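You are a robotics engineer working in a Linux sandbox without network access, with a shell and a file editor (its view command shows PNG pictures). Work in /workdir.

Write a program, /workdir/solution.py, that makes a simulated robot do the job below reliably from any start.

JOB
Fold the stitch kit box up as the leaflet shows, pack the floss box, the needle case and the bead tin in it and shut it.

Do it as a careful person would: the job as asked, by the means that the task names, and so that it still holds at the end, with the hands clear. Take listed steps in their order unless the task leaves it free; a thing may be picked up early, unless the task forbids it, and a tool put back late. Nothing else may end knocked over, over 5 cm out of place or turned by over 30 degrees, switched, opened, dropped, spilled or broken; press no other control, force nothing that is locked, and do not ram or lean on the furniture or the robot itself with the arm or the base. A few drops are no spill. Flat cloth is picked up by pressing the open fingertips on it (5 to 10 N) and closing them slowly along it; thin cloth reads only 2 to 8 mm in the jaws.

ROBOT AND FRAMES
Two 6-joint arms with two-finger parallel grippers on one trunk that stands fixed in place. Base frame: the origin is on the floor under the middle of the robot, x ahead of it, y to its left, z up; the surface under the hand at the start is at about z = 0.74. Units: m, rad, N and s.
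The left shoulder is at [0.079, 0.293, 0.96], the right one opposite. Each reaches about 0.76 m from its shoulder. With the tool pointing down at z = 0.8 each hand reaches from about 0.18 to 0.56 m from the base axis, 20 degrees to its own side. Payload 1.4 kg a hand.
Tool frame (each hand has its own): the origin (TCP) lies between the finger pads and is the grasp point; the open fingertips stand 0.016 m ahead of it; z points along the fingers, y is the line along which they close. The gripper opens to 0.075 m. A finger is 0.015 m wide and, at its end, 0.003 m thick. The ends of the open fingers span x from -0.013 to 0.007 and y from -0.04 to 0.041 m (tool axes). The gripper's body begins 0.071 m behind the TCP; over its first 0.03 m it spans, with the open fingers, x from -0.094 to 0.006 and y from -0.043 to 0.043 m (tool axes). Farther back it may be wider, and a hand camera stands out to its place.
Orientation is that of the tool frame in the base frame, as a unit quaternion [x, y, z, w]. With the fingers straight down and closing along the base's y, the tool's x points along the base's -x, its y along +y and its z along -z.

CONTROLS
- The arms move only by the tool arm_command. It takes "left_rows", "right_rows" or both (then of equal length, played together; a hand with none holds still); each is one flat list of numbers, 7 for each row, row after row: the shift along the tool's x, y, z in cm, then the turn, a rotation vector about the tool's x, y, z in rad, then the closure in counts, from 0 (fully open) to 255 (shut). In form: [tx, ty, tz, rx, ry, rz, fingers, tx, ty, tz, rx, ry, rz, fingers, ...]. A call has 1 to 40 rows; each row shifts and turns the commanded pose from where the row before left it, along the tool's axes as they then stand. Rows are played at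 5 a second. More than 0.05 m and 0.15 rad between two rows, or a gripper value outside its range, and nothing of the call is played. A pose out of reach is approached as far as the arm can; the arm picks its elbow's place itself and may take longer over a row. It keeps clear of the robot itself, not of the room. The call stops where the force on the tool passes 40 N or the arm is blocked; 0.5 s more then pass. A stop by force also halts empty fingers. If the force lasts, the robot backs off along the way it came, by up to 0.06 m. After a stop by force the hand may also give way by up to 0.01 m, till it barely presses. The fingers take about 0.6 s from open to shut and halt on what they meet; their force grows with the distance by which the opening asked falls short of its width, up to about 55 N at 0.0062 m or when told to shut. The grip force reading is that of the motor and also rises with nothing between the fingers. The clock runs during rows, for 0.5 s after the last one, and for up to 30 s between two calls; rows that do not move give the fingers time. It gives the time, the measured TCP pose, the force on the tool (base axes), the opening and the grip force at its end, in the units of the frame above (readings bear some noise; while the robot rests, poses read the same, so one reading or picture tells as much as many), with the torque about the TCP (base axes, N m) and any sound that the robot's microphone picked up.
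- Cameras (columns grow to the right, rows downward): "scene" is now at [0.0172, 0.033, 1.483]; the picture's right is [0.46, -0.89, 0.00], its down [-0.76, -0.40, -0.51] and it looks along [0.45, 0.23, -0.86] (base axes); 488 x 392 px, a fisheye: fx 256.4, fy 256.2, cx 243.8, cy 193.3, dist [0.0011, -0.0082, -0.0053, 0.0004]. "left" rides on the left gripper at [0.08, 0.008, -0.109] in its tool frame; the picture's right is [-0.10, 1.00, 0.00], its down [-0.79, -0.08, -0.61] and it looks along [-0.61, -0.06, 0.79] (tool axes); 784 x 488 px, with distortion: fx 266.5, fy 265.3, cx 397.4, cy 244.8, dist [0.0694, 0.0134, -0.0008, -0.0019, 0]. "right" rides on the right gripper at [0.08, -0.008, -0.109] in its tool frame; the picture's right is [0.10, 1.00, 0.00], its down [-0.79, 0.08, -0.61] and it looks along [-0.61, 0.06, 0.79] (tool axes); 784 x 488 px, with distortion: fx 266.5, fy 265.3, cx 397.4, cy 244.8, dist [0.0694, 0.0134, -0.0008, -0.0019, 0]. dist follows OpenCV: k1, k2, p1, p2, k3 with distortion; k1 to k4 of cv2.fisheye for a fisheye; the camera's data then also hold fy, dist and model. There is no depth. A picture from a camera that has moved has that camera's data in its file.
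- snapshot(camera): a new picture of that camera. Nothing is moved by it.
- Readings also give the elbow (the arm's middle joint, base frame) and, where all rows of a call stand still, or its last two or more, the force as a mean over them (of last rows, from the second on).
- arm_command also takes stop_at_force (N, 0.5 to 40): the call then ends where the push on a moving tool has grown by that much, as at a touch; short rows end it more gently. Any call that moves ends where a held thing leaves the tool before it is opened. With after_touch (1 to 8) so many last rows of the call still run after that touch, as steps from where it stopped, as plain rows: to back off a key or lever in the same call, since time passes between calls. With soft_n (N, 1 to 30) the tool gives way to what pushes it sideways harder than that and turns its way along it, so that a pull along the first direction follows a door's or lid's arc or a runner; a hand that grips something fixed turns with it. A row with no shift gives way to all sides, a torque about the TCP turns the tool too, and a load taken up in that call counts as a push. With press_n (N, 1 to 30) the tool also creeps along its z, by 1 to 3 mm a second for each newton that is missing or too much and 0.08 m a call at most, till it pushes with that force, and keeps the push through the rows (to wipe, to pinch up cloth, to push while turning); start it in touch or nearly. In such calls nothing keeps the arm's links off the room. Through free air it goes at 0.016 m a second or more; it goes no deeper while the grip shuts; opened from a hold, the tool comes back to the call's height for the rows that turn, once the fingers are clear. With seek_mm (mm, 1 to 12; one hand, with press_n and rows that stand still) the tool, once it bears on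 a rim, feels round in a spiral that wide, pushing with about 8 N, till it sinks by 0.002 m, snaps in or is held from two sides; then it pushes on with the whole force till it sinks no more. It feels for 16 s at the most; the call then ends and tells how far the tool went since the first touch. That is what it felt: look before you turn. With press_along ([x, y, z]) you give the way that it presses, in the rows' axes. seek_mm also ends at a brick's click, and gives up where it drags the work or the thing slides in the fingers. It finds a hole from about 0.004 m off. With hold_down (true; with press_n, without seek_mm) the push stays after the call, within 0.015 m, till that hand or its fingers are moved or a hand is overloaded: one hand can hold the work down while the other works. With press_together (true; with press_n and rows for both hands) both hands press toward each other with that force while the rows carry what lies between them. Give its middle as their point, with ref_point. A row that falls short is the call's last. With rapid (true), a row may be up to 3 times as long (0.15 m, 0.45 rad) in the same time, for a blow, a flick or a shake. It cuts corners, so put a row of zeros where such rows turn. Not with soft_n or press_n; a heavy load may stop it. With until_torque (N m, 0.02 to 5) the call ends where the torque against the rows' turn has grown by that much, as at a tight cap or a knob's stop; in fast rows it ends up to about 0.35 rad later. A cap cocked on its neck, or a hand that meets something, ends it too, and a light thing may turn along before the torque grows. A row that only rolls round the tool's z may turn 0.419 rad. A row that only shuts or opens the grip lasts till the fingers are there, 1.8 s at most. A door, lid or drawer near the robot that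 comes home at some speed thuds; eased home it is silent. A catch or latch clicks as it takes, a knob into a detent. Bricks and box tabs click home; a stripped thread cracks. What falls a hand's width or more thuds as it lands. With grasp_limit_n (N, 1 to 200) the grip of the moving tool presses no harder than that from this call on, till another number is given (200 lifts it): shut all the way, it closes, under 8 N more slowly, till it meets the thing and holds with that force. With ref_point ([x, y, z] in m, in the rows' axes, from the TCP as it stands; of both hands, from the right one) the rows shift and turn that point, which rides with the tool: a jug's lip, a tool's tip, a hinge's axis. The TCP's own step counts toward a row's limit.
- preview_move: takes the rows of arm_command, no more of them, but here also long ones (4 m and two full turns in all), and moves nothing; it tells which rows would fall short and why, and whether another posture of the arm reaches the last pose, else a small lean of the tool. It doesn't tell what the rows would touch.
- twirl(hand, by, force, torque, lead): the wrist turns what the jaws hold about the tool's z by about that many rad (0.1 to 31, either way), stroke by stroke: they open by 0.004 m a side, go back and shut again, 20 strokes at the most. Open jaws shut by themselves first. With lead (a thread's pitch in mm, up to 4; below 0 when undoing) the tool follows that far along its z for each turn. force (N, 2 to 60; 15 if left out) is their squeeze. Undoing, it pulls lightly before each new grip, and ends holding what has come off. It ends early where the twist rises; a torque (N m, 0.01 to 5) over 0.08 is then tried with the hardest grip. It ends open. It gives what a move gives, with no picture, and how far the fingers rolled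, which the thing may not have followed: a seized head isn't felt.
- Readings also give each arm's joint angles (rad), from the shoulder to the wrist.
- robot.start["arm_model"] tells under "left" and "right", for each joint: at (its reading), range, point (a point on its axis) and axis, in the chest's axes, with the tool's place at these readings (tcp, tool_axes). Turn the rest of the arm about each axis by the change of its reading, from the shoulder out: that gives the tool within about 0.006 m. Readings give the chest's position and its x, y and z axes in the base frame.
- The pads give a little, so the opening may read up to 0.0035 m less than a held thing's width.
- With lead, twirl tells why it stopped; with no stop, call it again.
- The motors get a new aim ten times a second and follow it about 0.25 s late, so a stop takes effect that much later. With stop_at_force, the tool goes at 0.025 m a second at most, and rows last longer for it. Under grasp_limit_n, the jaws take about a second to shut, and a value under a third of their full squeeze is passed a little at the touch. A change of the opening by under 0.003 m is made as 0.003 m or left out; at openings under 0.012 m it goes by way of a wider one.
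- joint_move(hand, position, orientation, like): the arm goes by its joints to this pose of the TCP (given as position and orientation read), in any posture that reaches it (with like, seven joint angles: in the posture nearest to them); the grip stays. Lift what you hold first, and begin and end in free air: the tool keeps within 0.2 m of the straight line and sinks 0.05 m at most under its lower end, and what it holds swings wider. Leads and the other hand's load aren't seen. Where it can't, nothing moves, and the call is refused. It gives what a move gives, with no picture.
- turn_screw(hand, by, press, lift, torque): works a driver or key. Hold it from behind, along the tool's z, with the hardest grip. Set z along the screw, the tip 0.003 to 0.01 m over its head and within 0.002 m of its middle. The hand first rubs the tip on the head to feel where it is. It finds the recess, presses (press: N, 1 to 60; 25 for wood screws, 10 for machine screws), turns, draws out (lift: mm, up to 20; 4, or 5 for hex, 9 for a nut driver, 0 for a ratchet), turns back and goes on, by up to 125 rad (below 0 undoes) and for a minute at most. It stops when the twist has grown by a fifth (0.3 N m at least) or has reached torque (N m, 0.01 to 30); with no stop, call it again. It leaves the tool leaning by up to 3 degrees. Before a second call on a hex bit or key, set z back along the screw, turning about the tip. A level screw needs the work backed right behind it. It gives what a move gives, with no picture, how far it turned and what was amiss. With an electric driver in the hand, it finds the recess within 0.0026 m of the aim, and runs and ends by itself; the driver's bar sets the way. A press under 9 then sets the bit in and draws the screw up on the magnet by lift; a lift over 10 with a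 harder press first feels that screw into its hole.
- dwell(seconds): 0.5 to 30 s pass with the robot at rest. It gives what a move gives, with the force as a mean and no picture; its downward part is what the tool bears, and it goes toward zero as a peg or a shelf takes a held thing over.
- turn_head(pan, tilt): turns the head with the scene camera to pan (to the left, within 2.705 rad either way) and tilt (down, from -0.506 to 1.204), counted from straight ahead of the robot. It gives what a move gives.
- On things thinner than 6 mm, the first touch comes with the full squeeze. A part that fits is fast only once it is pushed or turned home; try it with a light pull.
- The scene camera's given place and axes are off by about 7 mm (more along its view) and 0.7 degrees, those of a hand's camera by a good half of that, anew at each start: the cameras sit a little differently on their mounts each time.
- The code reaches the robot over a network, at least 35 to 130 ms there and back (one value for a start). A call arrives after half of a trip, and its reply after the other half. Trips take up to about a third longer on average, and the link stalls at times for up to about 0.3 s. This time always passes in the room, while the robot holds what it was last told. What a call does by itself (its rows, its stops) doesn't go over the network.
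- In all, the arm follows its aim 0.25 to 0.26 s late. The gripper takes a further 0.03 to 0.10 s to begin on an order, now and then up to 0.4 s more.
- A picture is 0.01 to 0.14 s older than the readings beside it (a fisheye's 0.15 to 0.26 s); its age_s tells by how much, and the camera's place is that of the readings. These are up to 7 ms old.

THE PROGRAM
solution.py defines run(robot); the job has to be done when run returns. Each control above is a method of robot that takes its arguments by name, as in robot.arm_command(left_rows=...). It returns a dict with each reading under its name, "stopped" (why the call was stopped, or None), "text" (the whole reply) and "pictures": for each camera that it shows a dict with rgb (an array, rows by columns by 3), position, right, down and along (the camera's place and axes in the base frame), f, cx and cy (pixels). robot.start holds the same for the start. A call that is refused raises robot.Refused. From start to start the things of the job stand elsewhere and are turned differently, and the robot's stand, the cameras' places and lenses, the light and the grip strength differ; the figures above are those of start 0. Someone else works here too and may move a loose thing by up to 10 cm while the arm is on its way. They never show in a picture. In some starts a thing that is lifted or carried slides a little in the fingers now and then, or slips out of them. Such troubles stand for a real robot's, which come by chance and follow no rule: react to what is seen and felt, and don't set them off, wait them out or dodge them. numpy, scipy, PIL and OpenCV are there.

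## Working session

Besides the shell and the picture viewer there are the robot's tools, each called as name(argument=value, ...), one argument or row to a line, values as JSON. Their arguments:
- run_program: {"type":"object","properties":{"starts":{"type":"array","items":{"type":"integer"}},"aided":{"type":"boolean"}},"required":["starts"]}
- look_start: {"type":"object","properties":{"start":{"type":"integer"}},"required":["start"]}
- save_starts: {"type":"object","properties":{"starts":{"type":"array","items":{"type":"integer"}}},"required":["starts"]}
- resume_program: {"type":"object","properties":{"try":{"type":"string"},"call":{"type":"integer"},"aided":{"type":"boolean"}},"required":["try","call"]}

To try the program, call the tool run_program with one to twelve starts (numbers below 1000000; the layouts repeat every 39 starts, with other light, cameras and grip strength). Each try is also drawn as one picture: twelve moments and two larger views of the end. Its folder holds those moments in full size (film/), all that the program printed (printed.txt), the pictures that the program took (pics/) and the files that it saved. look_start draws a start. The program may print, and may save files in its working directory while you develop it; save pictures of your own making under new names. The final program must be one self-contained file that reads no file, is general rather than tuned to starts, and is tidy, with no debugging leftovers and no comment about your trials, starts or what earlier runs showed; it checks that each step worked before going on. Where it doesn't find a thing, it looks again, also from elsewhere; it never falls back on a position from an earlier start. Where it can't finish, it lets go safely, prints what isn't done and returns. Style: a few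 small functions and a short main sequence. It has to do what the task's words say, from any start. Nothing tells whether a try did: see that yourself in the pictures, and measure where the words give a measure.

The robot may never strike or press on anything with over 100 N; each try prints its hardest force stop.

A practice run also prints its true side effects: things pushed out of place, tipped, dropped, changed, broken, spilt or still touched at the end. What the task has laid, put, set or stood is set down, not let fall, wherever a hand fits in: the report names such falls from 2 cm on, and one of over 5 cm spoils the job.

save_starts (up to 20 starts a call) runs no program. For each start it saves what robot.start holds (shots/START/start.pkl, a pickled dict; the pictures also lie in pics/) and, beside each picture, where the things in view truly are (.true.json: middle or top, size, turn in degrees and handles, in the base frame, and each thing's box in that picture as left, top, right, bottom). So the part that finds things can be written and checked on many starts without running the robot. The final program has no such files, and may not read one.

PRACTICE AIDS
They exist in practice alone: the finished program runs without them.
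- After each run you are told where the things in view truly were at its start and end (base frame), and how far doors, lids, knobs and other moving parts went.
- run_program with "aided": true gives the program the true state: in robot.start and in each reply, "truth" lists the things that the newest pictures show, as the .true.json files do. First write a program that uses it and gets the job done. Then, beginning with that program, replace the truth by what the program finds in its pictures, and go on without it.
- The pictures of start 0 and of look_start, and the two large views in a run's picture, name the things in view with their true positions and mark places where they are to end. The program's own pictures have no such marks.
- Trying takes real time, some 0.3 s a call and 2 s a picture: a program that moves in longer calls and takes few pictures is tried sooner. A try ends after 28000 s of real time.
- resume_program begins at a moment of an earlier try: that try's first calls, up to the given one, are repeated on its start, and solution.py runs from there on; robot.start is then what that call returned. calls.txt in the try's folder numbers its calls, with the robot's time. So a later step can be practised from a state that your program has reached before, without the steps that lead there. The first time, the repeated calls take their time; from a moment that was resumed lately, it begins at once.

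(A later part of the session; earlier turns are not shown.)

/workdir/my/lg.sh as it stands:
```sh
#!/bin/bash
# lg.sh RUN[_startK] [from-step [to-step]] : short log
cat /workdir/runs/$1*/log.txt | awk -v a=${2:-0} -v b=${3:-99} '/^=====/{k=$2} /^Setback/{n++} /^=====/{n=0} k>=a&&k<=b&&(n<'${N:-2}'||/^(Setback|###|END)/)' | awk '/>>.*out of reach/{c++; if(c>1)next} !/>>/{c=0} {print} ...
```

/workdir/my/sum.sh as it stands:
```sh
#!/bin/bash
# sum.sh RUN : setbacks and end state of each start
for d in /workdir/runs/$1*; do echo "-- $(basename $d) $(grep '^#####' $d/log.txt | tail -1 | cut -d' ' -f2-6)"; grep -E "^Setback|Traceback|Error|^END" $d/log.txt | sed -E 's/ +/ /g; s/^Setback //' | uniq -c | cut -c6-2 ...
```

run_program(
  starts=[2,26,1,3,4,7,24,25],
  aided=true,
)

```text
start 2: the program ran to its end; ended at 860 s after 394 calls; force stops 0; side effects: none; picture: runs/066_start2/film.png
truly, at the start (base frame, m): stitch kit box middle [0.344, 0.082, 0.741], turned 1.0 degrees; floss box middle [0.55, -0.066, 0.75], turned 106.0 degrees; stitch kit box inside top [0.344, 0.084, 0.743], turned 1.0 degrees; needle case middle [0.501, -0.22, 0.748], turned -105.0 degrees; bead tin middle [0.312, -0.303, 0.749], turned 79.0 degrees; stitch kit box inner wall middle [0.346, -0.068, 0.741], turned to 0.0 degrees (shut 90.0, open 0.0); stitch kit box wall top middle [0.346, -0.041, 0.741], turned to -0.0 degrees (shut 90.0, open 0.0); stitch kit box left side middle [0.233, 0.081, 0.741], turned to -0.0 degrees (shut 90.0, open 0.0); stitch kit box front wall middle [0.345, -0.014, 0.741], turned to -0.0 degrees (shut 90.0, open 0.0); stitch kit box left back ear middle [0.232, 0.176, 0.741], turned to 0.0 degrees (shut 90.0, open 0.0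); stitch kit box left front ear middle [0.235, -0.017, 0.741], turned to -0.0 degrees (shut 90.0, open 0.0); stitch kit box back wall middle [0.343, 0.178, 0.741], turned to -0.0 degrees (shut 90.0, open 0.0); stitch kit box right front ear middle [0.456, -0.014, 0.741], turned to -0.0 degrees (shut 90.0, open 0.0); stitch kit box left lid wing middle [0.241, 0.27, 0.741], turned to 0.0 degrees (shut 90.0, open 0.0); stitch kit box right side middle [0.455, 0.084, 0.741], turned to 0.0 degrees (shut 90.0, open 0.0); stitch kit box lid middle [0.341, 0.268, 0.741], turned to -0.0 degrees (shut 90.0, open 0.0)
truly, at the end (base frame, m): stitch kit box middle [0.397, -0.012, 0.741], turned 10.0 degrees; stitch kit box inside top [0.396, -0.01, 0.743], turned 10.0 degrees; stitch kit box wall top middle [0.409, -0.079, 0.79], turned to 83.8 degrees (shut 90.0, open 0.0); stitch kit box front wall middle [0.409, -0.083, 0.766], turned to 89.4 degrees (shut 90.0, open 0.0); stitch kit box inner wall middle [0.408, -0.075, 0.767], turned to 95.3 degrees (shut 90.0, open 0.0); stitch kit box lid flap middle [0.407, -0.071, 0.769], turned to 86.8 degrees (shut 90.0, open 0.0); stitch kit box back wall middle [0.384, 0.06, 0.766], turned to 87.4 degrees (shut 90.0, open 0.0); stitch kit box left back ear middle [0.326, 0.045, 0.766], turned to 90.0 degrees (shut 90.0, open 0.0); stitch kit box right back ear middle [0.443, 0.066, 0.765], turned to 89.7 degrees (shut 90.0, open 0.0); stitch kit box left side middle [0.311, -0.027, 0.766], turned to 89.7 degrees (shut 90.0, open 0.0); stitch kit box left lid wing middle [0.315, -0.022, 0.771], turned to 90.5 degrees (shut 90.0, open 0.0); stitch kit box lid middle [0.395, -0.005, 0.789], turned to 92.9 degrees (shut 90.0, open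 0.0); stitch kit box right lid wing middle [0.476, 0.007, 0.771], turned to 92.7 degrees (shut 90.0, open 0.0); stitch kit box right side middle [0.482, 0.003, 0.766], turned to 90.2 degrees (shut 90.0, open 0.0); leaflet middle [0.726, 0.044, 0.873], turned -88.0 degrees
truly, parts that move: stitch kit box inner wall turns from 90 (shut) to 0 (open) degrees: 0 at the start, -0.2 to 109.2 on the way, 95.3 at the end; stitch kit box wall top turns from 90 (shut) to 0 (open) degrees: -0 at the start, -0 to 97.6 on the way, 83.8 at the end; stitch kit box left side turns from 90 (shut) to 0 (open) degrees: -0 at the start, -0 to 148.9 on the way, 89.7 at the end; stitch kit box front wall turns from 90 (shut) to 0 (open) degrees: -0 at the start, -0.1 to 90.6 on the way, 89.4 at the end; stitch kit box left back ear turns from 90 (shut) to 0 (open) degrees: 0 at the start, -37.2 to 172 on the way, 90 at the end; stitch kit box left front ear turns from 90 (shut) to 0 (open) degrees: -0 at the start, -37.2 to 157.1 on the way, 89.6 at the end; stitch kit box back wall turns from 90 (shut) to 0 (open) degrees: -0 at the start, -1 to 90.6 on the way, 87.4 at the end; stitch kit box right front ear turns from 90 (shut) to 0 (open) degrees: -0 at the start, -72.6 to 161.4 on the way, 89.6 at the end

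start 26: the program ran to its end; ended at 563 s after 267 calls; force stops 0; side effects: none; picture: runs/066_start26/film.png
truly, at the start (base frame, m): stitch kit box middle [0.39, 0.034, 0.741], turned -1.0 degrees; floss box middle [0.516, -0.209, 0.75], turned 16.0 degrees; stitch kit box inside top [0.39, 0.035, 0.743], turned -1.0 degrees; needle case middle [0.39, -0.197, 0.748], turned -151.0 degrees; bead tin middle [0.41, -0.298, 0.749], turned -162.0 degrees; stitch kit box left side middle [0.28, 0.036, 0.741], turned to 0.0 degrees (shut 90.0, open 0.0); stitch kit box left front ear middle [0.278, -0.062, 0.741], turned to -0.0 degrees (shut 90.0, open 0.0); stitch kit box left back ear middle [0.282, 0.131, 0.741], turned to 0.0 degrees (shut 90.0, open 0.0); stitch kit box front wall middle [0.389, -0.062, 0.741], turned to -0.0 degrees (shut 90.0, open 0.0); stitch kit box back wall middle [0.392, 0.129, 0.741], turned to -0.0 degrees (shut 90.0, open 0.0); stitch kit box wall top middle [0.388, -0.09, 0.741], turned to -0.0 degrees (shut 90.0, open 0.0); stitch kit box inner wall middle [0.388, -0.117, 0.741], turned to 0.0 degrees (shut 90.0, open 0.0); stitch kit box left lid wing middle [0.294, 0.225, 0.741], turned to 0.0 degrees (shut 90.0, open 0.0); stitch kit box lid middle [0.394, 0.22, 0.741], turned to -0.0 degrees (shut 90.0, open 0.0); stitch kit box right side middle [0.501, 0.031, 0.741], turned to 0.0 degrees (shut 90.0, open 0.0); stitch kit box right front ear middle [0.499, -0.066, 0.741], turned to -0.0 degrees (shut 90.0, open 0.0)
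truly, at the end (base frame, m): stitch kit box middle [0.415, 0.069, 0.742], turned 5.0 degrees; floss box middle [0.508, -0.372, 0.75], turned -8.0 degrees; stitch kit box inside top [0.415, 0.07, 0.743], turned 5.0 degrees; needle case middle [0.329, -0.382, 0.748], turned 164.0 degrees; bead tin middle [0.41, -0.298, 0.749], turned -162.0 degrees; stitch kit box left lid wing middle [0.299, 0.249, 0.742], turned to 0.0 degrees (shut 90.0, open 0.0); stitch kit box left back ear middle [0.314, 0.155, 0.765], turned to -13.9 degrees (shut 90.0, open 0.0); stitch kit box lid middle [0.399, 0.254, 0.742], turned to -0.0 degrees (shut 90.0, open 0.0); stitch kit box lid flap middle [0.392, 0.34, 0.742], turned to 0.2 degrees (shut 90.0, open 0.0); stitch kit box back wall middle [0.407, 0.164, 0.742], turned to 0.0 degrees (shut 90.0, open 0.0); stitch kit box right lid wing middle [0.499, 0.266, 0.742], turned to 0.3 degrees (shut 90.0, open 0.0); stitch kit box left side middle [0.328, 0.061, 0.766], turned to 88.2 degrees (shut 90.0, open 0.0); stitch kit box right back ear middle [0.503, 0.17, 0.766], turned to -22.8 degrees (shut 90.0, open 0.0); stitch kit box wall top middle [0.423, -0.033, 0.783], turned to 20.4 degrees (shut 90.0, open 0.0); stitch kit box inner wall middle [0.422, -0.014, 0.798], turned to 76.2 degrees (shut 90.0, open 0.0); stitch kit box right side middle [0.5, 0.076, 0.766], turned to 91.9 degrees (shut 90.0, open 0.0)
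truly, parts that move: stitch kit box left side turns from 90 (shut) to 0 (open) degrees: 0 at the start, 0 to 149 on the way, 88.2 at the end; stitch kit box left front ear turns from 90 (shut) to 0 (open) degrees: -0 at the start, -37.4 to 154.3 on the way, 87.2 at the end; stitch kit box left back ear turns from 90 (shut) to 0 (open) degrees: 0 at the start, -37.4 to 0.2 on the way, -13.9 at the end; stitch kit box front wall turns from 90 (shut) to 0 (open) degrees: -0 at the start, -0.1 to 90.8 on the way, 52.3 at the end; stitch kit box back wall turns from 90 (shut) to 0 (open) degrees: -0 at the start, -0.3 to 6.8 on the way, 0 at the end; stitch kit box wall top turns from 90 (shut) to 0 (open) degrees: -0 at the start, -0 to 58.2 on the way, 20.4 at the end; stitch kit box inner wall turns from 90 (shut) to 0 (open) degrees: 0 at the start, 0 to 129.6 on the way, 76.2 at the end; stitch kit box left lid wing turns from 90 (shut) to 0 (open) degrees: 0 at the start, 0 to 0 on the way, 0 at the end

start 1: the program ran to its end; ended at 638 s after 310 calls; force stops 1, the hardest at 40 N; side effects: none; picture: runs/066_start1/film.png
truly, at the start (base frame, m): stitch kit box middle [0.372, 0.085, 0.741], turned -22.0 degrees; floss box middle [0.577, -0.222, 0.75], turned 142.0 degrees; stitch kit box inside top [0.372, 0.086, 0.743], turned -22.0 degrees; needle case middle [0.286, -0.151, 0.748], turned 163.0 degrees; bead tin middle [0.451, -0.123, 0.749], turned -140.0 degrees; stitch kit box left side middle [0.269, 0.127, 0.741], turned to 0.0 degrees (shut 90.0, open 0.0); stitch kit box front wall middle [0.335, -0.004, 0.741], turned to -0.0 degrees (shut 90.0, open 0.0); stitch kit box left front ear middle [0.232, 0.037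, 0.741], turned to -0.0 degrees (shut 90.0, open 0.0); stitch kit box back wall middle [0.408, 0.173, 0.741], turned to -0.0 degrees (shut 90.0, open 0.0); stitch kit box wall top middle [0.325, -0.029, 0.741], turned to -0.0 degrees (shut 90.0, open 0.0); stitch kit box left back ear middle [0.306, 0.215, 0.741], turned to 0.0 degrees (shut 90.0, open 0.0); stitch kit box inner wall middle [0.314, -0.054, 0.741], turned to 0.0 degrees (shut 90.0, open 0.0); stitch kit box right side middle [0.474, 0.043, 0.741], turned to 0.0 degrees (shut 90.0, open 0.0); stitch kit box right front ear middle [0.437, -0.047, 0.741], turned to -0.0 degrees (shut 90.0, open 0.0); stitch kit box right back ear middle [0.51, 0.131, 0.741], turned to 0.0 degrees (shut 90.0, open 0.0); stitch kit box lid middle [0.443, 0.257, 0.741], turned to 0.0 degrees (shut 90.0, open 0.0)
truly, at the end (base frame, m): stitch kit box middle [0.382, 0.112, 0.741], turned -1.0 degrees; floss box middle [0.504, -0.365, 0.75], turned 172.0 degrees; stitch kit box inside top [0.382, 0.114, 0.743], turned -1.0 degrees; needle case middle [0.321, -0.364, 0.748], turned 166.0 degrees; bead tin middle [0.329, -0.469, 0.749], turned 162.0 degrees; stitch kit box left back ear middle [0.286, 0.206, 0.765], turned to -23.3 degrees (shut 90.0, open 0.0); stitch kit box left lid wing middle [0.285, 0.303, 0.742], turned to 0.0 degrees (shut 90.0, open 0.0); stitch kit box lid middle [0.385, 0.298, 0.741], turned to -0.0 degrees (shut 90.0, open 0.0); stitch kit box back wall middle [0.384, 0.208, 0.741], turned to 0.0 degrees (shut 90.0, open 0.0); stitch kit box left side middle [0.296, 0.113, 0.766], turned to 89.6 degrees (shut 90.0, open 0.0); stitch kit box lid flap middle [0.387, 0.384, 0.742], turned to 0.5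 degrees (shut 90.0, open 0.0); stitch kit box right back ear middle [0.474, 0.206, 0.765], turned to -0.1 degrees (shut 90.0, open 0.0); stitch kit box right lid wing middle [0.485, 0.3, 0.742], turned to 0.2 degrees (shut 90.0, open 0.0); stitch kit box right side middle [0.472, 0.111, 0.765], turned to 81.8 degrees (shut 90.0, open 0.0); stitch kit box left front ear middle [0.324, 0.041, 0.766], turned to 83.8 degrees (shut 90.0, open 0.0); stitch kit box inner wall middle [0.381, 0.007, 0.792], turned to 6.6 degrees (shut 90.0, open 0.0)
truly, parts that move: stitch kit box left side turns from 90 (shut) to 0 (open) degrees: 0 at the start, 0 to 160.7 on the way, 89.6 at the end; stitch kit box front wall turns from 90 (shut) to 0 (open) degrees: -0 at the start, -0.2 to 90.5 on the way, 26.3 at the end; stitch kit box left front ear turns from 90 (shut) to 0 (open) degrees: -0 at the start, -75.5 to 146.8 on the way, 83.8 at the end; stitch kit box back wall turns from 90 (shut) to 0 (open) degrees: -0 at the start, -0.9 to 1.7 on the way, 0 at the end; stitch kit box wall top turns from 90 (shut) to 0 (open) degrees: -0 at the start, -0 to 124.2 on the way, 76.5 at the end; stitch kit box left back ear turns from 90 (shut) to 0 (open) degrees: 0 at the start, -78.3 to 0.2 on the way, -23.3 at the end; stitch kit box inner wall turns from 90 (shut) to 0 (open) degrees: 0 at the start, 0 to 20.8 on the way, 6.6 at the end; stitch kit box right side turns from 90 (shut) to 0 (open) degrees: 0 at the start, 0 to 140 on the way, 81.8 at the end

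start 3: the program ran to its end; ended at 955 s after 435 calls; force stops 0; side effects: none; picture: runs/066_start3/film.png
truly, at the start (base frame, m): stitch kit box middle [0.391, 0.101, 0.741], turned -38.0 degrees; floss box middle [0.485, -0.161, 0.75], turned -98.0 degrees; stitch kit box inside top [0.392, 0.103, 0.743], turned -38.0 degrees; needle case middle [0.32, -0.216, 0.748], turned 121.0 degrees; bead tin middle [0.4, -0.18, 0.749], turned -167.0 degrees; stitch kit box left front ear middle [0.244, 0.092, 0.741], turned to -0.0 degrees (shut 90.0, open 0.0); stitch kit box wall top middle [0.315, 0.004, 0.741], turned to -0.0 degrees (shut 90.0, open 0.0); stitch kit box front wall middle [0.332, 0.026, 0.741], turned to -0.0 degrees (shut 90.0, open 0.0); stitch kit box inner wall middle [0.299, -0.017, 0.741], turned to 0.0 degrees (shut 90.0, open 0.0); stitch kit box left side middle [0.303, 0.169, 0.741], turned to 0.0 degrees (shut 90.0, open 0.0); stitch kit box right front ear middle [0.419, -0.043, 0.741], turned to -0.0 degrees (shut 90.0, open 0.0); stitch kit box left back ear middle [0.362, 0.244, 0.741], turned to 0.0 degrees (shut 90.0, open 0.0); stitch kit box right side middle [0.478, 0.034, 0.741], turned to 0.0 degrees (shut 90.0, open 0.0); stitch kit box back wall middle [0.449, 0.177, 0.741], turned to -0.0 degrees (shut 90.0, open 0.0); stitch kit box right back ear middle [0.536, 0.109, 0.741], turned to 0.0 degrees (shut 90.0, open 0.0); stitch kit box left lid wing middle [0.427, 0.312, 0.741], turned to 0.0 degrees (shut 90.0, open 0.0)
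truly, at the end (base frame, m): stitch kit box middle [0.397, -0.016, 0.741], turned 11.0 degrees; floss box middle [0.42, 0.013, 0.753], turned -170.0 degrees; stitch kit box inside top [0.396, -0.015, 0.743], turned 11.0 degrees; needle case middle [0.424, -0.036, 0.751], turned -169.0 degrees; bead tin middle [0.356, -0.029, 0.752], turned -178.0 degrees; stitch kit box lid flap middle [0.373, 0.112, 0.913], turned to 76.5 degrees (shut 90.0, open 0.0); stitch kit box lid middle [0.374, 0.108, 0.84], turned to 23.7 degrees (shut 90.0, open 0.0); stitch kit box left lid wing middle [0.296, 0.077, 0.849], turned to 91.3 degrees (shut 90.0, open 0.0); stitch kit box right lid wing middle [0.456, 0.106, 0.849], turned to 93.7 degrees (shut 90.0, open 0.0); stitch kit box wall top middle [0.409, -0.084, 0.79], turned to 82.4 degrees (shut 90.0, open 0.0); stitch kit box front wall middle [0.41, -0.087, 0.766], turned to 89.4 degrees (shut 90.0, open 0.0); stitch kit box inner wall middle [0.408, -0.08, 0.767], turned to 96.6 degrees (shut 90.0, open 0.0); stitch kit box back wall middle [0.381, 0.07, 0.759], turned to 47.4 degrees (shut 90.0, open 0.0); stitch kit box left back ear middle [0.326, 0.036, 0.766], turned to 99.3 degrees (shut 90.0, open 0.0); stitch kit box left side middle [0.312, -0.032, 0.766], turned to 89.9 degrees (shut 90.0, open 0.0); stitch kit box right back ear middle [0.443, 0.063, 0.766], turned to 88.0 degrees (shut 90.0, open 0.0)
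truly, parts that move: stitch kit box left front ear turns from 90 (shut) to 0 (open) degrees: -0 at the start, -73.6 to 148.9 on the way, 89.6 at the end; stitch kit box wall top turns from 90 (shut) to 0 (open) degrees: -0 at the start, -0 to 97.5 on the way, 82.4 at the end; stitch kit box front wall turns from 90 (shut) to 0 (open) degrees: -0 at the start, -0.2 to 90.8 on the way, 89.4 at the end; stitch kit box inner wall turns from 90 (shut) to 0 (open) degrees: 0 at the start, 0 to 109.5 on the way, 96.6 at the end; stitch kit box left side turns from 90 (shut) to 0 (open) degrees: 0 at the start, 0 to 159.7 on the way, 89.9 at the end; stitch kit box right front ear turns from 90 (shut) to 0 (open) degrees: -0 at the start, -19.1 to 134.8 on the way, 89.8 at the end; stitch kit box left back ear turns from 90 (shut) to 0 (open) degrees: 0 at the start, -74.8 to 172 on the way, 99.3 at the end; stitch kit box right side turns from 90 (shut) to 0 (open) degrees: 0 at the start, 0 to 143 on the way, 88.9 at the end

start 4: the program ran to its end; ended at 622 s after 290 calls; force stops 0; side effects: none; picture: runs/066_start4/film.png
truly, at the start (base frame, m): stitch kit box middle [0.436, 0.048, 0.741], turned -1.0 degrees; floss box middle [0.277, -0.214, 0.75], turned 67.0 degrees; stitch kit box inside top [0.436, 0.05, 0.743], turned -1.0 degrees; needle case middle [0.373, -0.355, 0.748], turned 9.0 degrees; bead tin middle [0.365, -0.244, 0.749], turned 149.0 degrees; stitch kit box left side middle [0.325, 0.05, 0.741], turned to 0.0 degrees (shut 90.0, open 0.0); stitch kit box left front ear middle [0.323, -0.047, 0.741], turned to -0.0 degrees (shut 90.0, open 0.0); stitch kit box left back ear middle [0.327, 0.145, 0.741], turned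 to 0.0 degrees (shut 90.0, open 0.0); stitch kit box front wall middle [0.434, -0.047, 0.741], turned to -0.0 degrees (shut 90.0, open 0.0); stitch kit box wall top middle [0.433, -0.075, 0.741], turned to -0.0 degrees (shut 90.0, open 0.0); stitch kit box inner wall middle [0.433, -0.102, 0.741], turned to 0.0 degrees (shut 90.0, open 0.0); stitch kit box back wall middle [0.437, 0.144, 0.741], turned to -0.0 degrees (shut 90.0, open 0.0); stitch kit box left lid wing middle [0.339, 0.239, 0.741], turned to 0.0 degrees (shut 90.0, open 0.0); stitch kit box right side middle [0.546, 0.046, 0.741], turned to 0.0 degrees (shut 90.0, open 0.0); stitch kit box lid middle [0.439, 0.235, 0.741], turned to -0.0 degrees (shut 90.0, open 0.0); stitch kit box right front ear middle [0.544, -0.051, 0.741], turned to -0.0 degrees (shut 90.0, open 0.0)
truly, at the end (base frame, m): stitch kit box middle [0.399, 0.059, 0.742], turned 3.0 degrees; floss box middle [0.333, -0.469, 0.75], turned -31.0 degrees; stitch kit box inside top [0.399, 0.061, 0.743], turned 3.0 degrees; needle case middle [0.373, -0.355, 0.748], turned 9.0 degrees; bead tin middle [0.512, -0.368, 0.749], turned 131.0 degrees; stitch kit box left lid wing middle [0.29, 0.244, 0.742], turned to 0.4 degrees (shut 90.0, open 0.0); stitch kit box lid middle [0.39, 0.245, 0.742], turned to 0.0 degrees (shut 90.0, open 0.0); stitch kit box lid flap middle [0.386, 0.331, 0.742], turned to 0.3 degrees (shut 90.0, open 0.0); stitch kit box left back ear middle [0.296, 0.146, 0.766], turned to -29.6 degrees (shut 90.0, open 0.0); stitch kit box back wall middle [0.394, 0.155, 0.742], turned to -0.1 degrees (shut 90.0, open 0.0); stitch kit box right lid wing middle [0.49, 0.252, 0.742], turned to 0.2 degrees (shut 90.0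, open 0.0); stitch kit box right back ear middle [0.488, 0.158, 0.765], turned to -11.5 degrees (shut 90.0, open 0.0); stitch kit box left side middle [0.313, 0.055, 0.766], turned to 91.9 degrees (shut 90.0, open 0.0); stitch kit box wall top middle [0.403, -0.043, 0.783], turned to 17.9 degrees (shut 90.0, open 0.0); stitch kit box inner wall middle [0.402, -0.025, 0.8], turned to 73.4 degrees (shut 90.0, open 0.0); stitch kit box right side middle [0.487, 0.063, 0.766], turned to 86.4 degrees (shut 90.0, open 0.0)
truly, parts that move: stitch kit box left side turns from 90 (shut) to 0 (open) degrees: 0 at the start, 0 to 160 on the way, 91.9 at the end; stitch kit box left front ear turns from 90 (shut) to 0 (open) degrees: -0 at the start, -75.9 to 153.3 on the way, 88.6 at the end; stitch kit box left back ear turns from 90 (shut) to 0 (open) degrees: 0 at the start, -75.9 to 0.1 on the way, -29.6 at the end; stitch kit box front wall turns from 90 (shut) to 0 (open) degrees: -0 at the start, -0.1 to 90.7 on the way, 52.2 at the end; stitch kit box wall top turns from 90 (shut) to 0 (open) degrees: -0 at the start, -0 to 58.8 on the way, 17.9 at the end; stitch kit box inner wall turns from 90 (shut) to 0 (open) degrees: 0 at the start, 0 to 123.2 on the way, 73.4 at the end; stitch kit box back wall turns from 90 (shut) to 0 (open) degrees: -0 at the start, -0.2 to 7.4 on the way, -0.1 at the end; stitch kit box left lid wing turns from 90 (shut) to 0 (open) degrees: 0 at the start, 0 to 0.4 on the way, 0.4 at the end

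start 7: the program ran to its end; ended at 890 s after 430 calls; force stops 0; side effects: none; picture: runs/066_start7/film.png
truly, at the start (base frame, m): stitch kit box middle [0.418, 0.21, 0.741], turned 6.0 degrees; floss box middle [0.633, -0.119, 0.75], turned 128.0 degrees; stitch kit box inside top [0.418, 0.211, 0.743], turned 6.0 degrees; needle case middle [0.318, -0.102, 0.748], turned -169.0 degrees; bead tin middle [0.391, -0.194, 0.749], turned 40.0 degrees; stitch kit box left front ear middle [0.318, 0.102, 0.741], turned to -0.0 degrees (shut 90.0, open 0.0); stitch kit box left side middle [0.308, 0.199, 0.741], turned to 0.0 degrees (shut 90.0, open 0.0); stitch kit box front wall middle [0.428, 0.114, 0.741], turned to -0.0 degrees (shut 90.0, open 0.0); stitch kit box wall top middle [0.431, 0.087, 0.741], turned to -0.0 degrees (shut 90.0, open 0.0); stitch kit box inner wall middle [0.433, 0.06, 0.741], turned to 0.0 degrees (shut 90.0, open 0.0); stitch kit box left back ear middle [0.299, 0.293, 0.741], turned to 0.0 degrees (shut 90.0, open 0.0); stitch kit box back wall middle [0.409, 0.305, 0.741], turned to -0.0 degrees (shut 90.0, open 0.0); stitch kit box right front ear middle [0.538, 0.124, 0.741], turned to -0.0 degrees (shut 90.0, open 0.0); stitch kit box right side middle [0.529, 0.221, 0.741], turned to 0.0 degrees (shut 90.0, open 0.0); stitch kit box left lid wing middle [0.3, 0.388, 0.741], turned to 0.0 degrees (shut 90.0, open 0.0); stitch kit box lid middle [0.4, 0.395, 0.741], turned to 0.0 degrees (shut 90.0, open 0.0)
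truly, at the end (base frame, m): stitch kit box middle [0.402, -0.014, 0.741], turned 9.0 degrees; stitch kit box inside top [0.402, -0.013, 0.743], turned 9.0 degrees; stitch kit box wall top middle [0.412, -0.082, 0.79], turned to 83.7 degrees (shut 90.0, open 0.0); stitch kit box front wall middle [0.413, -0.085, 0.766], turned to 89.4 degrees (shut 90.0, open 0.0); stitch kit box inner wall middle [0.412, -0.078, 0.767], turned to 95.4 degrees (shut 90.0, open 0.0); stitch kit box lid flap middle [0.411, -0.074, 0.77], turned to 87.0 degrees (shut 90.0, open 0.0); stitch kit box back wall middle [0.391, 0.057, 0.766], turned to 87.4 degrees (shut 90.0, open 0.0); stitch kit box left back ear middle [0.333, 0.044, 0.766], turned to 90.0 degrees (shut 90.0, open 0.0); stitch kit box left side middle [0.316, -0.027, 0.766], turned to 89.9 degrees (shut 90.0, open 0.0); stitch kit box left lid wing middle [0.321, -0.023, 0.771], turned to 91.2 degrees (shut 90.0, open 0.0); stitch kit box right back ear middle [0.45, 0.062, 0.766], turned to 90.0 degrees (shut 90.0, open 0.0); stitch kit box lid middle [0.401, -0.007, 0.789], turned to 92.6 degrees (shut 90.0, open 0.0); stitch kit box right lid wing middle [0.482, 0.002, 0.771], turned to 91.6 degrees (shut 90.0, open 0.0); stitch kit box right side middle [0.487, -0.001, 0.766], turned to 89.9 degrees (shut 90.0, open 0.0); leaflet middle [0.692, 0.235, 0.873], turned -84.0 degrees
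truly, parts that move: stitch kit box left front ear turns from 90 (shut) to 0 (open) degrees: -0 at the start, -76.5 to 155.6 on the way, 89.6 at the end; stitch kit box left side turns from 90 (shut) to 0 (open) degrees: 0 at the start, 0 to 160.3 on the way, 89.9 at the end; stitch kit box front wall turns from 90 (shut) to 0 (open) degrees: -0 at the start, -0.1 to 90.5 on the way, 89.4 at the end; stitch kit box wall top turns from 90 (shut) to 0 (open) degrees: -0 at the start, -0 to 97.6 on the way, 83.7 at the end; stitch kit box inner wall turns from 90 (shut) to 0 (open) degrees: 0 at the start, 0 to 109.4 on the way, 95.4 at the end; stitch kit box left back ear turns from 90 (shut) to 0 (open) degrees: 0 at the start, -76.8 to 172 on the way, 90 at the end; stitch kit box back wall turns from 90 (shut) to 0 (open) degrees: -0 at the start, -1 to 90.8 on the way, 87.4 at the end; stitch kit box right front ear turns from 90 (shut) to 0 (open) degrees: -0 at the start, -74 to 146.1 on the way, 89.6 at the end

start 24: the program ran to its end; ended at 584 s after 297 calls; force stops 0; side effects: none; picture: runs/066_start24/film.png
truly, at the start (base frame, m): stitch kit box middle [0.443, 0.183, 0.741], turned 43.0 degrees; floss box middle [0.625, -0.12, 0.75], turned -82.0 degrees; stitch kit box inside top [0.442, 0.184, 0.743], turned 43.0 degrees; needle case middle [0.496, -0.091, 0.748], turned -136.0 degrees; bead tin middle [0.435, -0.248, 0.749], turned 125.0 degrees; stitch kit box left back ear middle [0.298, 0.178, 0.741], turned to 0.0 degrees (shut 90.0, open 0.0); stitch kit box left side middle [0.362, 0.108, 0.741], turned to 0.0 degrees (shut 90.0, open 0.0); stitch kit box left lid wing middle [0.241, 0.254, 0.741],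 turned to 0.0 degrees (shut 90.0, open 0.0); stitch kit box back wall middle [0.378, 0.253, 0.741], turned to -0.0 degrees (shut 90.0, open 0.0); stitch kit box left front ear middle [0.429, 0.037, 0.741], turned to -0.0 degrees (shut 90.0, open 0.0); stitch kit box lid middle [0.317, 0.32, 0.741], turned to -0.0 degrees (shut 90.0, open 0.0); stitch kit box front wall middle [0.508, 0.113, 0.741], turned to -0.0 degrees (shut 90.0, open 0.0); stitch kit box wall top middle [0.527, 0.093, 0.741], turned to -0.0 degrees (shut 90.0, open 0.0); stitch kit box right back ear middle [0.459, 0.328, 0.741], turned to 0.0 degrees (shut 90.0, open 0.0); stitch kit box inner wall middle [0.545, 0.073, 0.741], turned to -0.0 degrees (shut 90.0, open 0.0); stitch kit box right side middle [0.524, 0.258, 0.741], turned to -0.0 degrees (shut 90.0, open 0.0)
truly, at the end (base frame, m): stitch kit box middle [0.389, 0.057, 0.742], turned -2.0 degrees; floss box middle [0.423, -0.277, 0.75], turned 179.0 degrees; stitch kit box inside top [0.389, 0.058, 0.743], turned -2.0 degrees; needle case middle [0.339, -0.37, 0.748], turned 162.0 degrees; bead tin middle [0.512, -0.37, 0.749], turned 107.0 degrees; stitch kit box left lid wing middle [0.296, 0.249, 0.742], turned to 0.0 degrees (shut 90.0, open 0.0); stitch kit box lid middle [0.396, 0.243, 0.741], turned to 0.0 degrees (shut 90.0, open 0.0); stitch kit box left back ear middle [0.298, 0.154, 0.766], turned to -18.1 degrees (shut 90.0, open 0.0); stitch kit box lid flap middle [0.399, 0.329, 0.742], turned to 0.0 degrees (shut 90.0, open 0.0); stitch kit box back wall middle [0.393, 0.152, 0.742], turned to -0.1 degrees (shut 90.0, open 0.0); stitch kit box right lid wing middle [0.496, 0.242, 0.742], turned to 0.0 degrees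 (shut 90.0, open 0.0); stitch kit box right back ear middle [0.488, 0.147, 0.766], turned to -20.3 degrees (shut 90.0, open 0.0); stitch kit box left side middle [0.303, 0.06, 0.766], turned to 91.3 degrees (shut 90.0, open 0.0); stitch kit box wall top middle [0.387, -0.012, 0.791], turned to 70.5 degrees (shut 90.0, open 0.0); stitch kit box right side middle [0.475, 0.054, 0.766], turned to 91.4 degrees (shut 90.0, open 0.0); stitch kit box front wall middle [0.387, -0.015, 0.766], turned to 89.6 degrees (shut 90.0, open 0.0)
truly, parts that move: stitch kit box left back ear turns from 90 (shut) to 0 (open) degrees: 0 at the start, -73.4 to 0.2 on the way, -18.1 at the end; stitch kit box left side turns from 90 (shut) to 0 (open) degrees: 0 at the start, 0 to 159.5 on the way, 91.3 at the end; stitch kit box left lid wing turns from 90 (shut) to 0 (open) degrees: 0 at the start, 0 to 0 on the way, 0 at the end; stitch kit box back wall turns from 90 (shut) to 0 (open) degrees: -0 at the start, -0.3 to 0.2 on the way, -0.1 at the end; stitch kit box left front ear turns from 90 (shut) to 0 (open) degrees: -0 at the start, -73.4 to 155.6 on the way, 89.6 at the end; stitch kit box lid turns from 90 (shut) to 0 (open) degrees: -0 at the start, -0.6 to 0.2 on the way, 0 at the end; stitch kit box front wall turns from 90 (shut) to 0 (open) degrees: -0 at the start, -0.2 to 90.5 on the way, 89.6 at the end; stitch kit box wall top turns from 90 (shut) to 0 (open) degrees: -0 at the start, -0 to 94.5 on the way, 70.5 at the end

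start 25: the program ran to its end; ended at 1004 s after 476 calls; force stops 0; side effects: none; picture: runs/066_start25/film.png
truly, at the start (base frame, m): stitch kit box middle [0.412, 0.194, 0.741], turned -150.0 degrees; floss box middle [0.589, -0.162, 0.75], turned 17.0 degrees; stitch kit box inside top [0.412, 0.193, 0.743], turned -150.0 degrees; needle case middle [0.301, -0.124, 0.748], turned -76.0 degrees; bead tin middle [0.313, -0.021, 0.749], turned 101.0 degrees; stitch kit box right side middle [0.316, 0.139, 0.741], turned to 0.0 degrees (shut 90.0, open 0.0); stitch kit box right front ear middle [0.267, 0.223, 0.741], turned to -0.0 degrees (shut 90.0, open 0.0); stitch kit box right back ear middle [0.364, 0.057, 0.741], turned to 0.0 degrees (shut 90.0, open 0.0); stitch kit box right lid wing middle [0.42, -0.02, 0.741], turned to 0.0 degrees (shut 90.0, open 0.0); stitch kit box front wall middle [0.364, 0.277, 0.741], turned to -0.0 degrees (shut 90.0, open 0.0); stitch kit box back wall middle [0.46, 0.111, 0.741], turned to -0.0 degrees (shut 90.0, open 0.0); stitch kit box wall top middle [0.35, 0.301, 0.741], turned to -0.0 degrees (shut 90.0, open 0.0); stitch kit box inner wall middle [0.337, 0.324, 0.741], turned to 0.0 degrees (shut 90.0, open 0.0); stitch kit box lid middle [0.505, 0.033, 0.741], turned to 0.0 degrees (shut 90.0, open 0.0); stitch kit box lid flap middle [0.548, -0.041, 0.741], turned to 0.0 degrees (shut 90.0, open 0.0); stitch kit box left side middle [0.507, 0.25, 0.741], turned to 0.0 degrees (shut 90.0, open 0.0)
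truly, at the end (base frame, m): stitch kit box middle [0.395, -0.004, 0.741], turned 9.0 degrees; stitch kit box inside top [0.395, -0.002, 0.743], turned 9.0 degrees; stitch kit box wall top middle [0.406, -0.072, 0.79], turned to 86.1 degrees (shut 90.0, open 0.0); stitch kit box front wall middle [0.406, -0.075, 0.766], turned to 89.4 degrees (shut 90.0, open 0.0); stitch kit box back wall middle [0.383, 0.068, 0.766], turned to 87.6 degrees (shut 90.0, open 0.0); stitch kit box inner wall middle [0.405, -0.068, 0.766], turned to 93.0 degrees (shut 90.0, open 0.0); stitch kit box left back ear middle [0.325, 0.054, 0.766], turned to 90.8 degrees (shut 90.0, open 0.0); stitch kit box lid flap middle [0.405, -0.063, 0.766], turned to 85.7 degrees (shut 90.0, open 0.0); stitch kit box right back ear middle [0.443, 0.073, 0.766], turned to 89.4 degrees (shut 90.0, open 0.0); stitch kit box left side middle [0.309, -0.018, 0.766], turned to 89.7 degrees (shut 90.0, open 0.0); stitch kit box left lid wing middle [0.314, -0.012, 0.769], turned to 91.1 degrees (shut 90.0, open 0.0); stitch kit box lid middle [0.394, 0.003, 0.788], turned to 94.0 degrees (shut 90.0, open 0.0); stitch kit box right lid wing middle [0.475, 0.014, 0.769], turned to 92.0 degrees (shut 90.0, open 0.0); stitch kit box right side middle [0.48, 0.01, 0.766], turned to 89.7 degrees (shut 90.0, open 0.0); leaflet middle [0.719, 0.275, 0.873], turned -72.0 degrees
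truly, parts that move: stitch kit box right side turns from 90 (shut) to 0 (open) degrees: 0 at the start, 0 to 160.3 on the way, 89.7 at the end; stitch kit box right front ear turns from 90 (shut) to 0 (open) degrees: -0 at the start, -76.9 to 163.4 on the way, 89.6 at the end; stitch kit box right back ear turns from 90 (shut) to 0 (open) degrees: 0 at the start, -76.9 to 146.1 on the way, 89.4 at the end; stitch kit box right lid wing turns from 90 (shut) to 0 (open) degrees: 0 at the start, 0 to 155.5 on the way, 92 at the end; stitch kit box front wall turns from 90 (shut) to 0 (open) degrees: -0 at the start, -0.2 to 90.6 on the way, 89.4 at the end; stitch kit box back wall turns from 90 (shut) to 0 (open) degrees: -0 at the start, -1 to 90.6 on the way, 87.6 at the end; stitch kit box wall top turns from 90 (shut) to 0 (open) degrees: -0 at the start, -0 to 97.4 on the way, 86.1 at the end; stitch kit box inner wall turns from 90 (shut) to 0 (open) degrees: 0 at the start, 0 to 109.5 on the way, 93 at the end
```

```bash
cd /workdir; my/sum.sh 066
```

```text
-- 066_start1 6 call 306 t630 False
 1 (fold the front over the ears): the front stays flat
 1 (fold the front over the ears): the tabs have not clicked home
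 1 (fold the front over the ears): stopped in row 13 (right hand): the force on the tool passed its limit at 40 N (the readings are from after the stop); the commanded pose is now the measured one
 1 (fold the front over the ears): the tabs have not clicked home
 1 END box[382. 112. 1.] -1 t0 FW26.3? WT76.5? IW6.6 LS90 LFE84 LBE-23 RS82 RFE79? f[ 504 -365 10]-8 n[ 321 -364 8]-14 b[ 329 -469 9]-18
-- 066_start2 16 call 390 t852 True
 1 (make room): the needle case is not where it was
 1 (make room): the floss box is not where it was
 1 (pack the floss box): the floss box is not where it was
 1 END box[397. -12. 1.] 10 t0 WT83.8 IW95.3 BW87 LID93 FL87 LLW90 RLW93 fuv[22 23 13]-1? nuv[ 21 -27 11]-1? buv[-46 -5 12]80?
-- 066_start24 6 call 293 t576 False
 1 (make room): the needle case is not where it was
 4 (fold the front over the ears): the tabs have not clicked home
 1 END box[389. 57. 2.] -2 t0 FW89.6 WT70.5 IW106.4? LS91 LFE90? LBE-18 RS91 RFE90? RBE-20 f[ 423 -277 10]-1 n[ 339 -370 8]-18 b[ 512 -370 9]-73
-- 066_start25 16 call 472 t996 True
 1 (fold the front over the ears): the tabs have not clicked home
 1 (fold the front over the ears): the front springs open
 1 END box[395. -4. 1.] 9 t0 BW88 LID94 FL86 LLW91 RLW92 fuv[26 25 13]1? nuv[ 17 -25 11]1? buv[-49 -2 12]51?
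-- 066_start26 6 call 263 t555 False
 4 (fold the front over the ears): the front springs open
 1 END box[415. 69. 2.] 5 t0 FW52.3? WT20.4 IW76.2 LS88 LFE87? LBE-14 RS92 RFE89? RBE-23 f[ 508 -372 10]-8 n[ 329 -382 8]-16 b[ 410 -298 9]18
-- 066_start3 16 call 431 t949 False
 1 (fold the front over the ears): the box is not seen where it was
 1 (shut the lid): the lid does not go down
 3 (shut the lid): the box is not seen
 1 END box[397. -16. 1.] 11 t0 WT82.4 IW96.6 BW47 LID24 FL76 LBE99 LLW91 RLW94 fuv[28 24 13]-1 nuv[ 23 -25 11]0 buv[-43 -5 12]-9
-- 066_start4 6 call 286 t613 False
 1 (make room): the bead tin is not in the fingers
 3 (fold the front over the ears): the front springs open
 1 (fold the front over the ears): stopped in row 30 (right hand): the arm was blocked; the commanded pose is now the measured one
 1 END box[399. 59. 2.] 3 t0 FW52.2? WT17.9 IW73.4 LS92 LFE89? LBE-30 RS86 RFE86? RBE-12 f[ 333 -469 10]-31 n[ 373 -355 8]9 b[ 512 -368 9]-49
-- 066_start7 16 call 426 t882 True
 1 (fold up the right side): the side springs back
 1 (fold the front over the ears): the box is not seen where it was
 1 END box[402. -14. 1.] 9 t0 WT83.7 IW95.4 BW87 LID93 FL87 LLW91 RLW92 fuv[29 21 13]0? nuv[ 17 -29 11]0? buv[-46 -8 12]23?
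```

```bash
cd /workdir; f(){ W=200 N=1 my/lg.sh "$1" 6 6 | sed -E 's/ [LR][FB]E-?[0-9]+\??//g; s/ [LR]S[0-9]+//g; s/box\[[^]]*\] -?[0-9]+//; s/ l\[[^]]*\]( F\[[^]]*\])?//' | grep -v "held thing" | head -$2; }; for s in 26 4 24; do f 066_start$s/ 24; done
```

```text
cat: '/workdir/runs/066_start26/*/log.txt': No such file or directory
cat: '/workdir/runs/066_start4/*/log.txt': No such file or directory
cat: '/workdir/runs/066_start24/*/log.txt': No such file or directory
```

```bash
cd /workdir; f(){ W=200 N=1 my/lg.sh "$1" 6 6 | sed -E 's/ [LR][FB]E-?[0-9]+\??//g; s/ [LR]S[0-9]+//g; s/box\[[^]]*\] -?[0-9]+//; s/ l\[[^]]*\]( F\[[^]]*\])?//' | grep -v "held thing" | head -$2; }; for s in 1 25 3 7 2; do f 066_start$s/ 22; done
```

```text
cat: '/workdir/runs/066_start1/*/log.txt': No such file or directory
cat: '/workdir/runs/066_start25/*/log.txt': No such file or directory
cat: '/workdir/runs/066_start3/*/log.txt': No such file or directory
cat: '/workdir/runs/066_start7/*/log.txt': No such file or directory
cat: '/workdir/runs/066_start2/*/log.txt': No such file or directory
```

```bash
cd /workdir; sed -i 's#cat /workdir/runs/$1\*/log.txt#cat $(ls /workdir/runs/$1/log.txt 2>/dev/null || ls /workdir/runs/$1*/log.txt)#' my/lg.sh; cat > my/fl.sh <<'E'
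#!/bin/bash
# front log
W=200 N=${N:-1} /workdir/my/lg.sh "$1" 6 6 | sed -E 's/ [LR][FB]E-?[0-9]+\??//g; s/ [LR]S[0-9]+//g; s/box\[[^]]*\] -?[0-9]+//; s/ l\[[^]]*\]( F\[[^]]*\])?//; s/ t[0-9]+ / /; s/\.[0-9]//g' | grep -v "held thing" | tail -n +3 | head -${2:-24}
E
chmod +x my/fl.sh; for s in 26 4 24 1 25; do echo == $s; my/fl.sh 066_start$s 21; done
```

```text
== 26
151 look n137 [409 68 4] r[3 -1 -1 0 0 -1] | 
152 in r[4 -134 2] F[-6 7 -3] w60 | 
154 up 72 r[4 -104 51 ] F[-4 6 -6] w60 |  WT34 IW35
158 look n440 [411 69 3] FW2 WT34 |  WT11 IW31
160 in r[6 -87 2] F[0 11 -5] w60 |  FW3 WT25 IW54
162 up 95 r[7 -35 45] F[4 9 -1] w60 |  FW90 WT12 IW31
166 look n389 [411 69 3] FW37 WT31 |  FW35 WT10 IW25
167 roll r[5 -73 43] F[-4 1 2] w59 |  FW89 WT15 IW31
168 roll r[5 -49 32] F[5 3 -4] w42 |  FW90 WT34 IW79
169 roll r[4 -53 1] F[8 6 -8] w33 |  FW87 WT27 IW116
172 gap24 r[3 -58 4] F[7 6 0] w24 |  FW89 WT27 IW129
173 gap14 r[4 -62 4] F[-3 -2 -1] w15 |  FW90 WT43 IW126
174 hook r[5 -83 7] F[6 -10 5] w29 |  FW90 WT52 IW125
175 hook r[4 -82 2] F[1 -11 -13] w29 |  FW90 WT58 IW121
176 hook r[4 -79 4] F[1 -2 -5] w28 |  FW90 WT58 IW121
 note locked 9339266 sprung 1061997 clicks 0
Setback (fold the front over the ears): the front springs open
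Setback (fold the front over the ears): the front springs open
Setback (fold the front over the ears): the front springs open
Setback (fold the front over the ears): the front springs open
##### 6 call 263 False  t10 FW56 WT17 IW103 BW3 LID3
== 4
163 look n125 [391 64 0] r[-1 -1 -2 -2 -1 1] | 
164 in r[-3 -135 3] F[0 11 -5] w60 | 
166 up 63 r[-2 -112 46] F[-3 8 -3] w60 |  WT31 IW27
170 look n464 [389 66 0] FW3 WT17 |  WT10 IW17
173 look n94 [390 66 0] r[-1 -1 -1 -2 -1 1] |  WT10 IW17
174 in r[-2 -124 5] F[3 10 -6] w60 |  WT13 IW21
176 up 93 r[-1 -84 47] F[9 9 -1] w60 |  FW31 WT22 IW27
180 look n428 [389 66 0] FW21 WT18 |  FW16 WT12 IW19
182 in r[-7 -89 9] F[1 11 -9] w61 |  WT29 IW57
184 up 83 r[-7 -46 61] F[3 8 -8] w60 |  FW78 WT19 IW29
188 look n395 [390 66 1 ] FW31 WT42 |  FW35 WT11 IW24
190 under r[-5 -100 13] F[2 1 -2] |  FW37 WT10 IW22
191 over 38 2 r[-5 -95 21] F[1 1 2] |  FW46 WT10 IW22
192 over 54 1 r[-5 -87 27] F[0 2 1] |  FW57 WT10 IW22
193 over 73 2 r[-5 -78 31] F[3 5 1] |  FW76 WT10 IW22
194 over 81 4 r[-5 -74 32] F[2 4 1] |  FW85 WT10 IW22
199 look n423 [390 66 1 ] FW39 WT41 |  FW45 WT10 IW22
200 roll r[-5 -73 46] F[1 3 -1] w58 |  FW90 WT19 IW32
201 roll r[-4 -51 33] F[3 2 -4] w40 |  FW90 WT38 IW78
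202 roll r[-4 -54 3] F[2 2 -7] w33 |  FW89 WT33 IW110
203 gap24 r[-4 -57 4] F[-1 -1 1] w25 |  FW90 WT33 IW122
== 24
181 look n139 [387 61 -0] r[2 7 -1 -3 -2 -4] | 
182 in r[-1 -133 3] F[4 14 -6] w61 | 
184 up 58 r[-1 -112 42] F[-1 9 -5] w61 |  WT33 IW24
188 look n399 [388 64 -1] FW3 WT16 |  WT15 IW8
191 look n118 [387 62 -0] r[2 7 -1 -3 -4 -4] |  WT15 IW8
192 in r[-0 -128 4] F[4 12 -6] w61 |  WT15 IW8
194 up 94 r[1 -83 45] F[-4 4 0] w60 |  FW32 WT31 IW14
198 look n322 [389 64 -0] FW11 WT44 |  FW17 WT18 IW9
200 in r[1 -121 8] F[-3 18 -11] w61 |  WT23 IW16
202 up 127 r[11 8 58] F[8 6 -1] w60 |  FW11 WT66 IW13
206 look n390 [388 64 -1] FW11 WT50 |  FW7 WT50 IW9
208 in r[0 -82 3] F[3 14 -5] w61 |  FW8 WT76 IW12
210 up 87 r[0 -37 40] F[6 13 -1] w61 |  FW90 WT66 IW12
214 look n355 [388 64 -1 ] FW31 WT51 |  FW29 WT43 IW9
216 under r[0 -97 10] F[1 1 -1] |  FW34 WT51 IW9
217 over 35 2 r[0 -90 19] F[1 1 3] |  FW47 WT51 IW9
218 over 52 1 r[-0 -83 25] F[-4 0 5] |  FW59 WT51 IW9
219 over 72 3 r[-0 -74 29] F[0 3 3] |  FW80 WT51 IW9
220 over 81 4 r[-0 -69 30] F[-1 4 2] |  FW89 WT51 IW9
225 look n427 [388 64 -0] FW50 WT46 |  FW48 WT51 IW9
226 roll r[-1 -67 45] F[0 1 1] w58 |  FW64 WT73 IW14
== 1
167 look n151 [400 61 1] r[4 -9 -5 -5 2 1] | 
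168 in r[3 -133 3] F[2 10 -6] w60 | 
170 up 72 r[5 -102 45] F[3 8 -2] w60 |  FW5 WT41 IW20
174 look n366 [401 59 1] FW11 WT1 |  WT30 IW5
177 look n83 [401 66 1 ] r[3 -13 -6 -5 3 1] |  WT30 IW5
178 in r[5 -92 8] F[6 6 -3] w60 |  FW6 WT53 IW12
180 up 111 r[4 -64 50] F[-4 2 2] w60 |  FW59 WT31 IW6
184 look n329 [402 59 1] FW21 WT30 |  FW27 WT30 IW6
186 in r[6 -75 5] F[4 11 -4] w60 |  FW30 WT43 IW7
189 up 105 r[8 -37 40] F[2 8 3] w60 |  FW90 WT24 IW4
193 look n336 [400 66 2] FW19 WT58 |  FW36 WT25 IW4
195 in r[6 -71 9] F[5 12 -6] w60 |  FW35 WT40 IW4
197 up 98 r[6 -37 38] F[3 8 4] w60 |  FW90 WT13 IW4
201 look n320 [400 67 2] FW20 WT59 |  FW43 WT16 IW4
203 in r[6 -122 7 ] F[2 18 -10] w61 |  WT29 IW9
205 up 127 r[13 7 69] F[8 6 0] w60 |  FW16 WT76 IW6
209 look n314 [401 69 2] FW1 WT61 |  FW13 WT58 IW3
211 in r[4 -80 4] F[-1 11 -5] w61 |  FW14 WT73 IW4
214 up 105 r[9 -38 40] F[1 7 3] w60 |  FW88 WT63 IW4
218 look n354 [400 76 3] FW13 WT76 |  FW27 WT51 IW3
Setback (fold the front over the ears): the front stays flat
== 25
174 look n109 [403 67 -2] r[4 4 -2 0 -3 3] | 
175 in r[4 -133 1] F[6 15 -6] w61 | 
177 up 99 r[5 -81 50] F[7 7 -2] w60 |  FW8 WT64 IW30
181 look n469 [405 68 -2 ] FW1 WT46 |  WT38 IW10
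183 in r[8 -85 1] F[9 17 -7] w61 |  FW2 WT68 IW16
185 up 93 r[9 -37 41] F[9 14 -1] w60 |  FW90 WT38 IW11
189 look n424 [405 68 -2] FW39 WT33 |  FW35 WT29 IW8
190 roll r[3 -69 43] F[2 2 -2] w57 |  FW50 WT29 IW7
191 roll r[0 -57 18 ] F[6 5 -1] w42 |  FW66 WT35 IW9
192 roll r[1 -72 3] F[4 6 -10] w35 |  FW69 WT52 IW21
194 gap24 r[1 -85 16] F[-2 1 -4] w24 |  FW55 WT35 IW11
195 gap14 r[2 -83 20] F[0 1 -5] w14 |  FW64 WT24 IW5
196 hook r[-0 -134 20] F[-2 -9 1] w27 |  FW16 WT44 IW14
197 hook r[-1 -135 5] F[-2 -6 -14] w27 |  WT57 IW18
198 hook r[-2 -129 5] F[-2 1 -6] w26 |  WT58 IW18
 note locked 935492 sprung 9215525 clicks 0
207 look n65 [405 71 -1] r[3 0 -1 0 -2 2] m09 |  FW23 WT38 IW11
208 seated r[-15 -116 3] F[1 1 -8] w29 |  WT38 IW11
Setback (fold the front over the ears): the tabs have not clicked home
Setback (fold the front over the ears): the front springs open
##### 6 call 310 True  FW89 WT87 IW91
```

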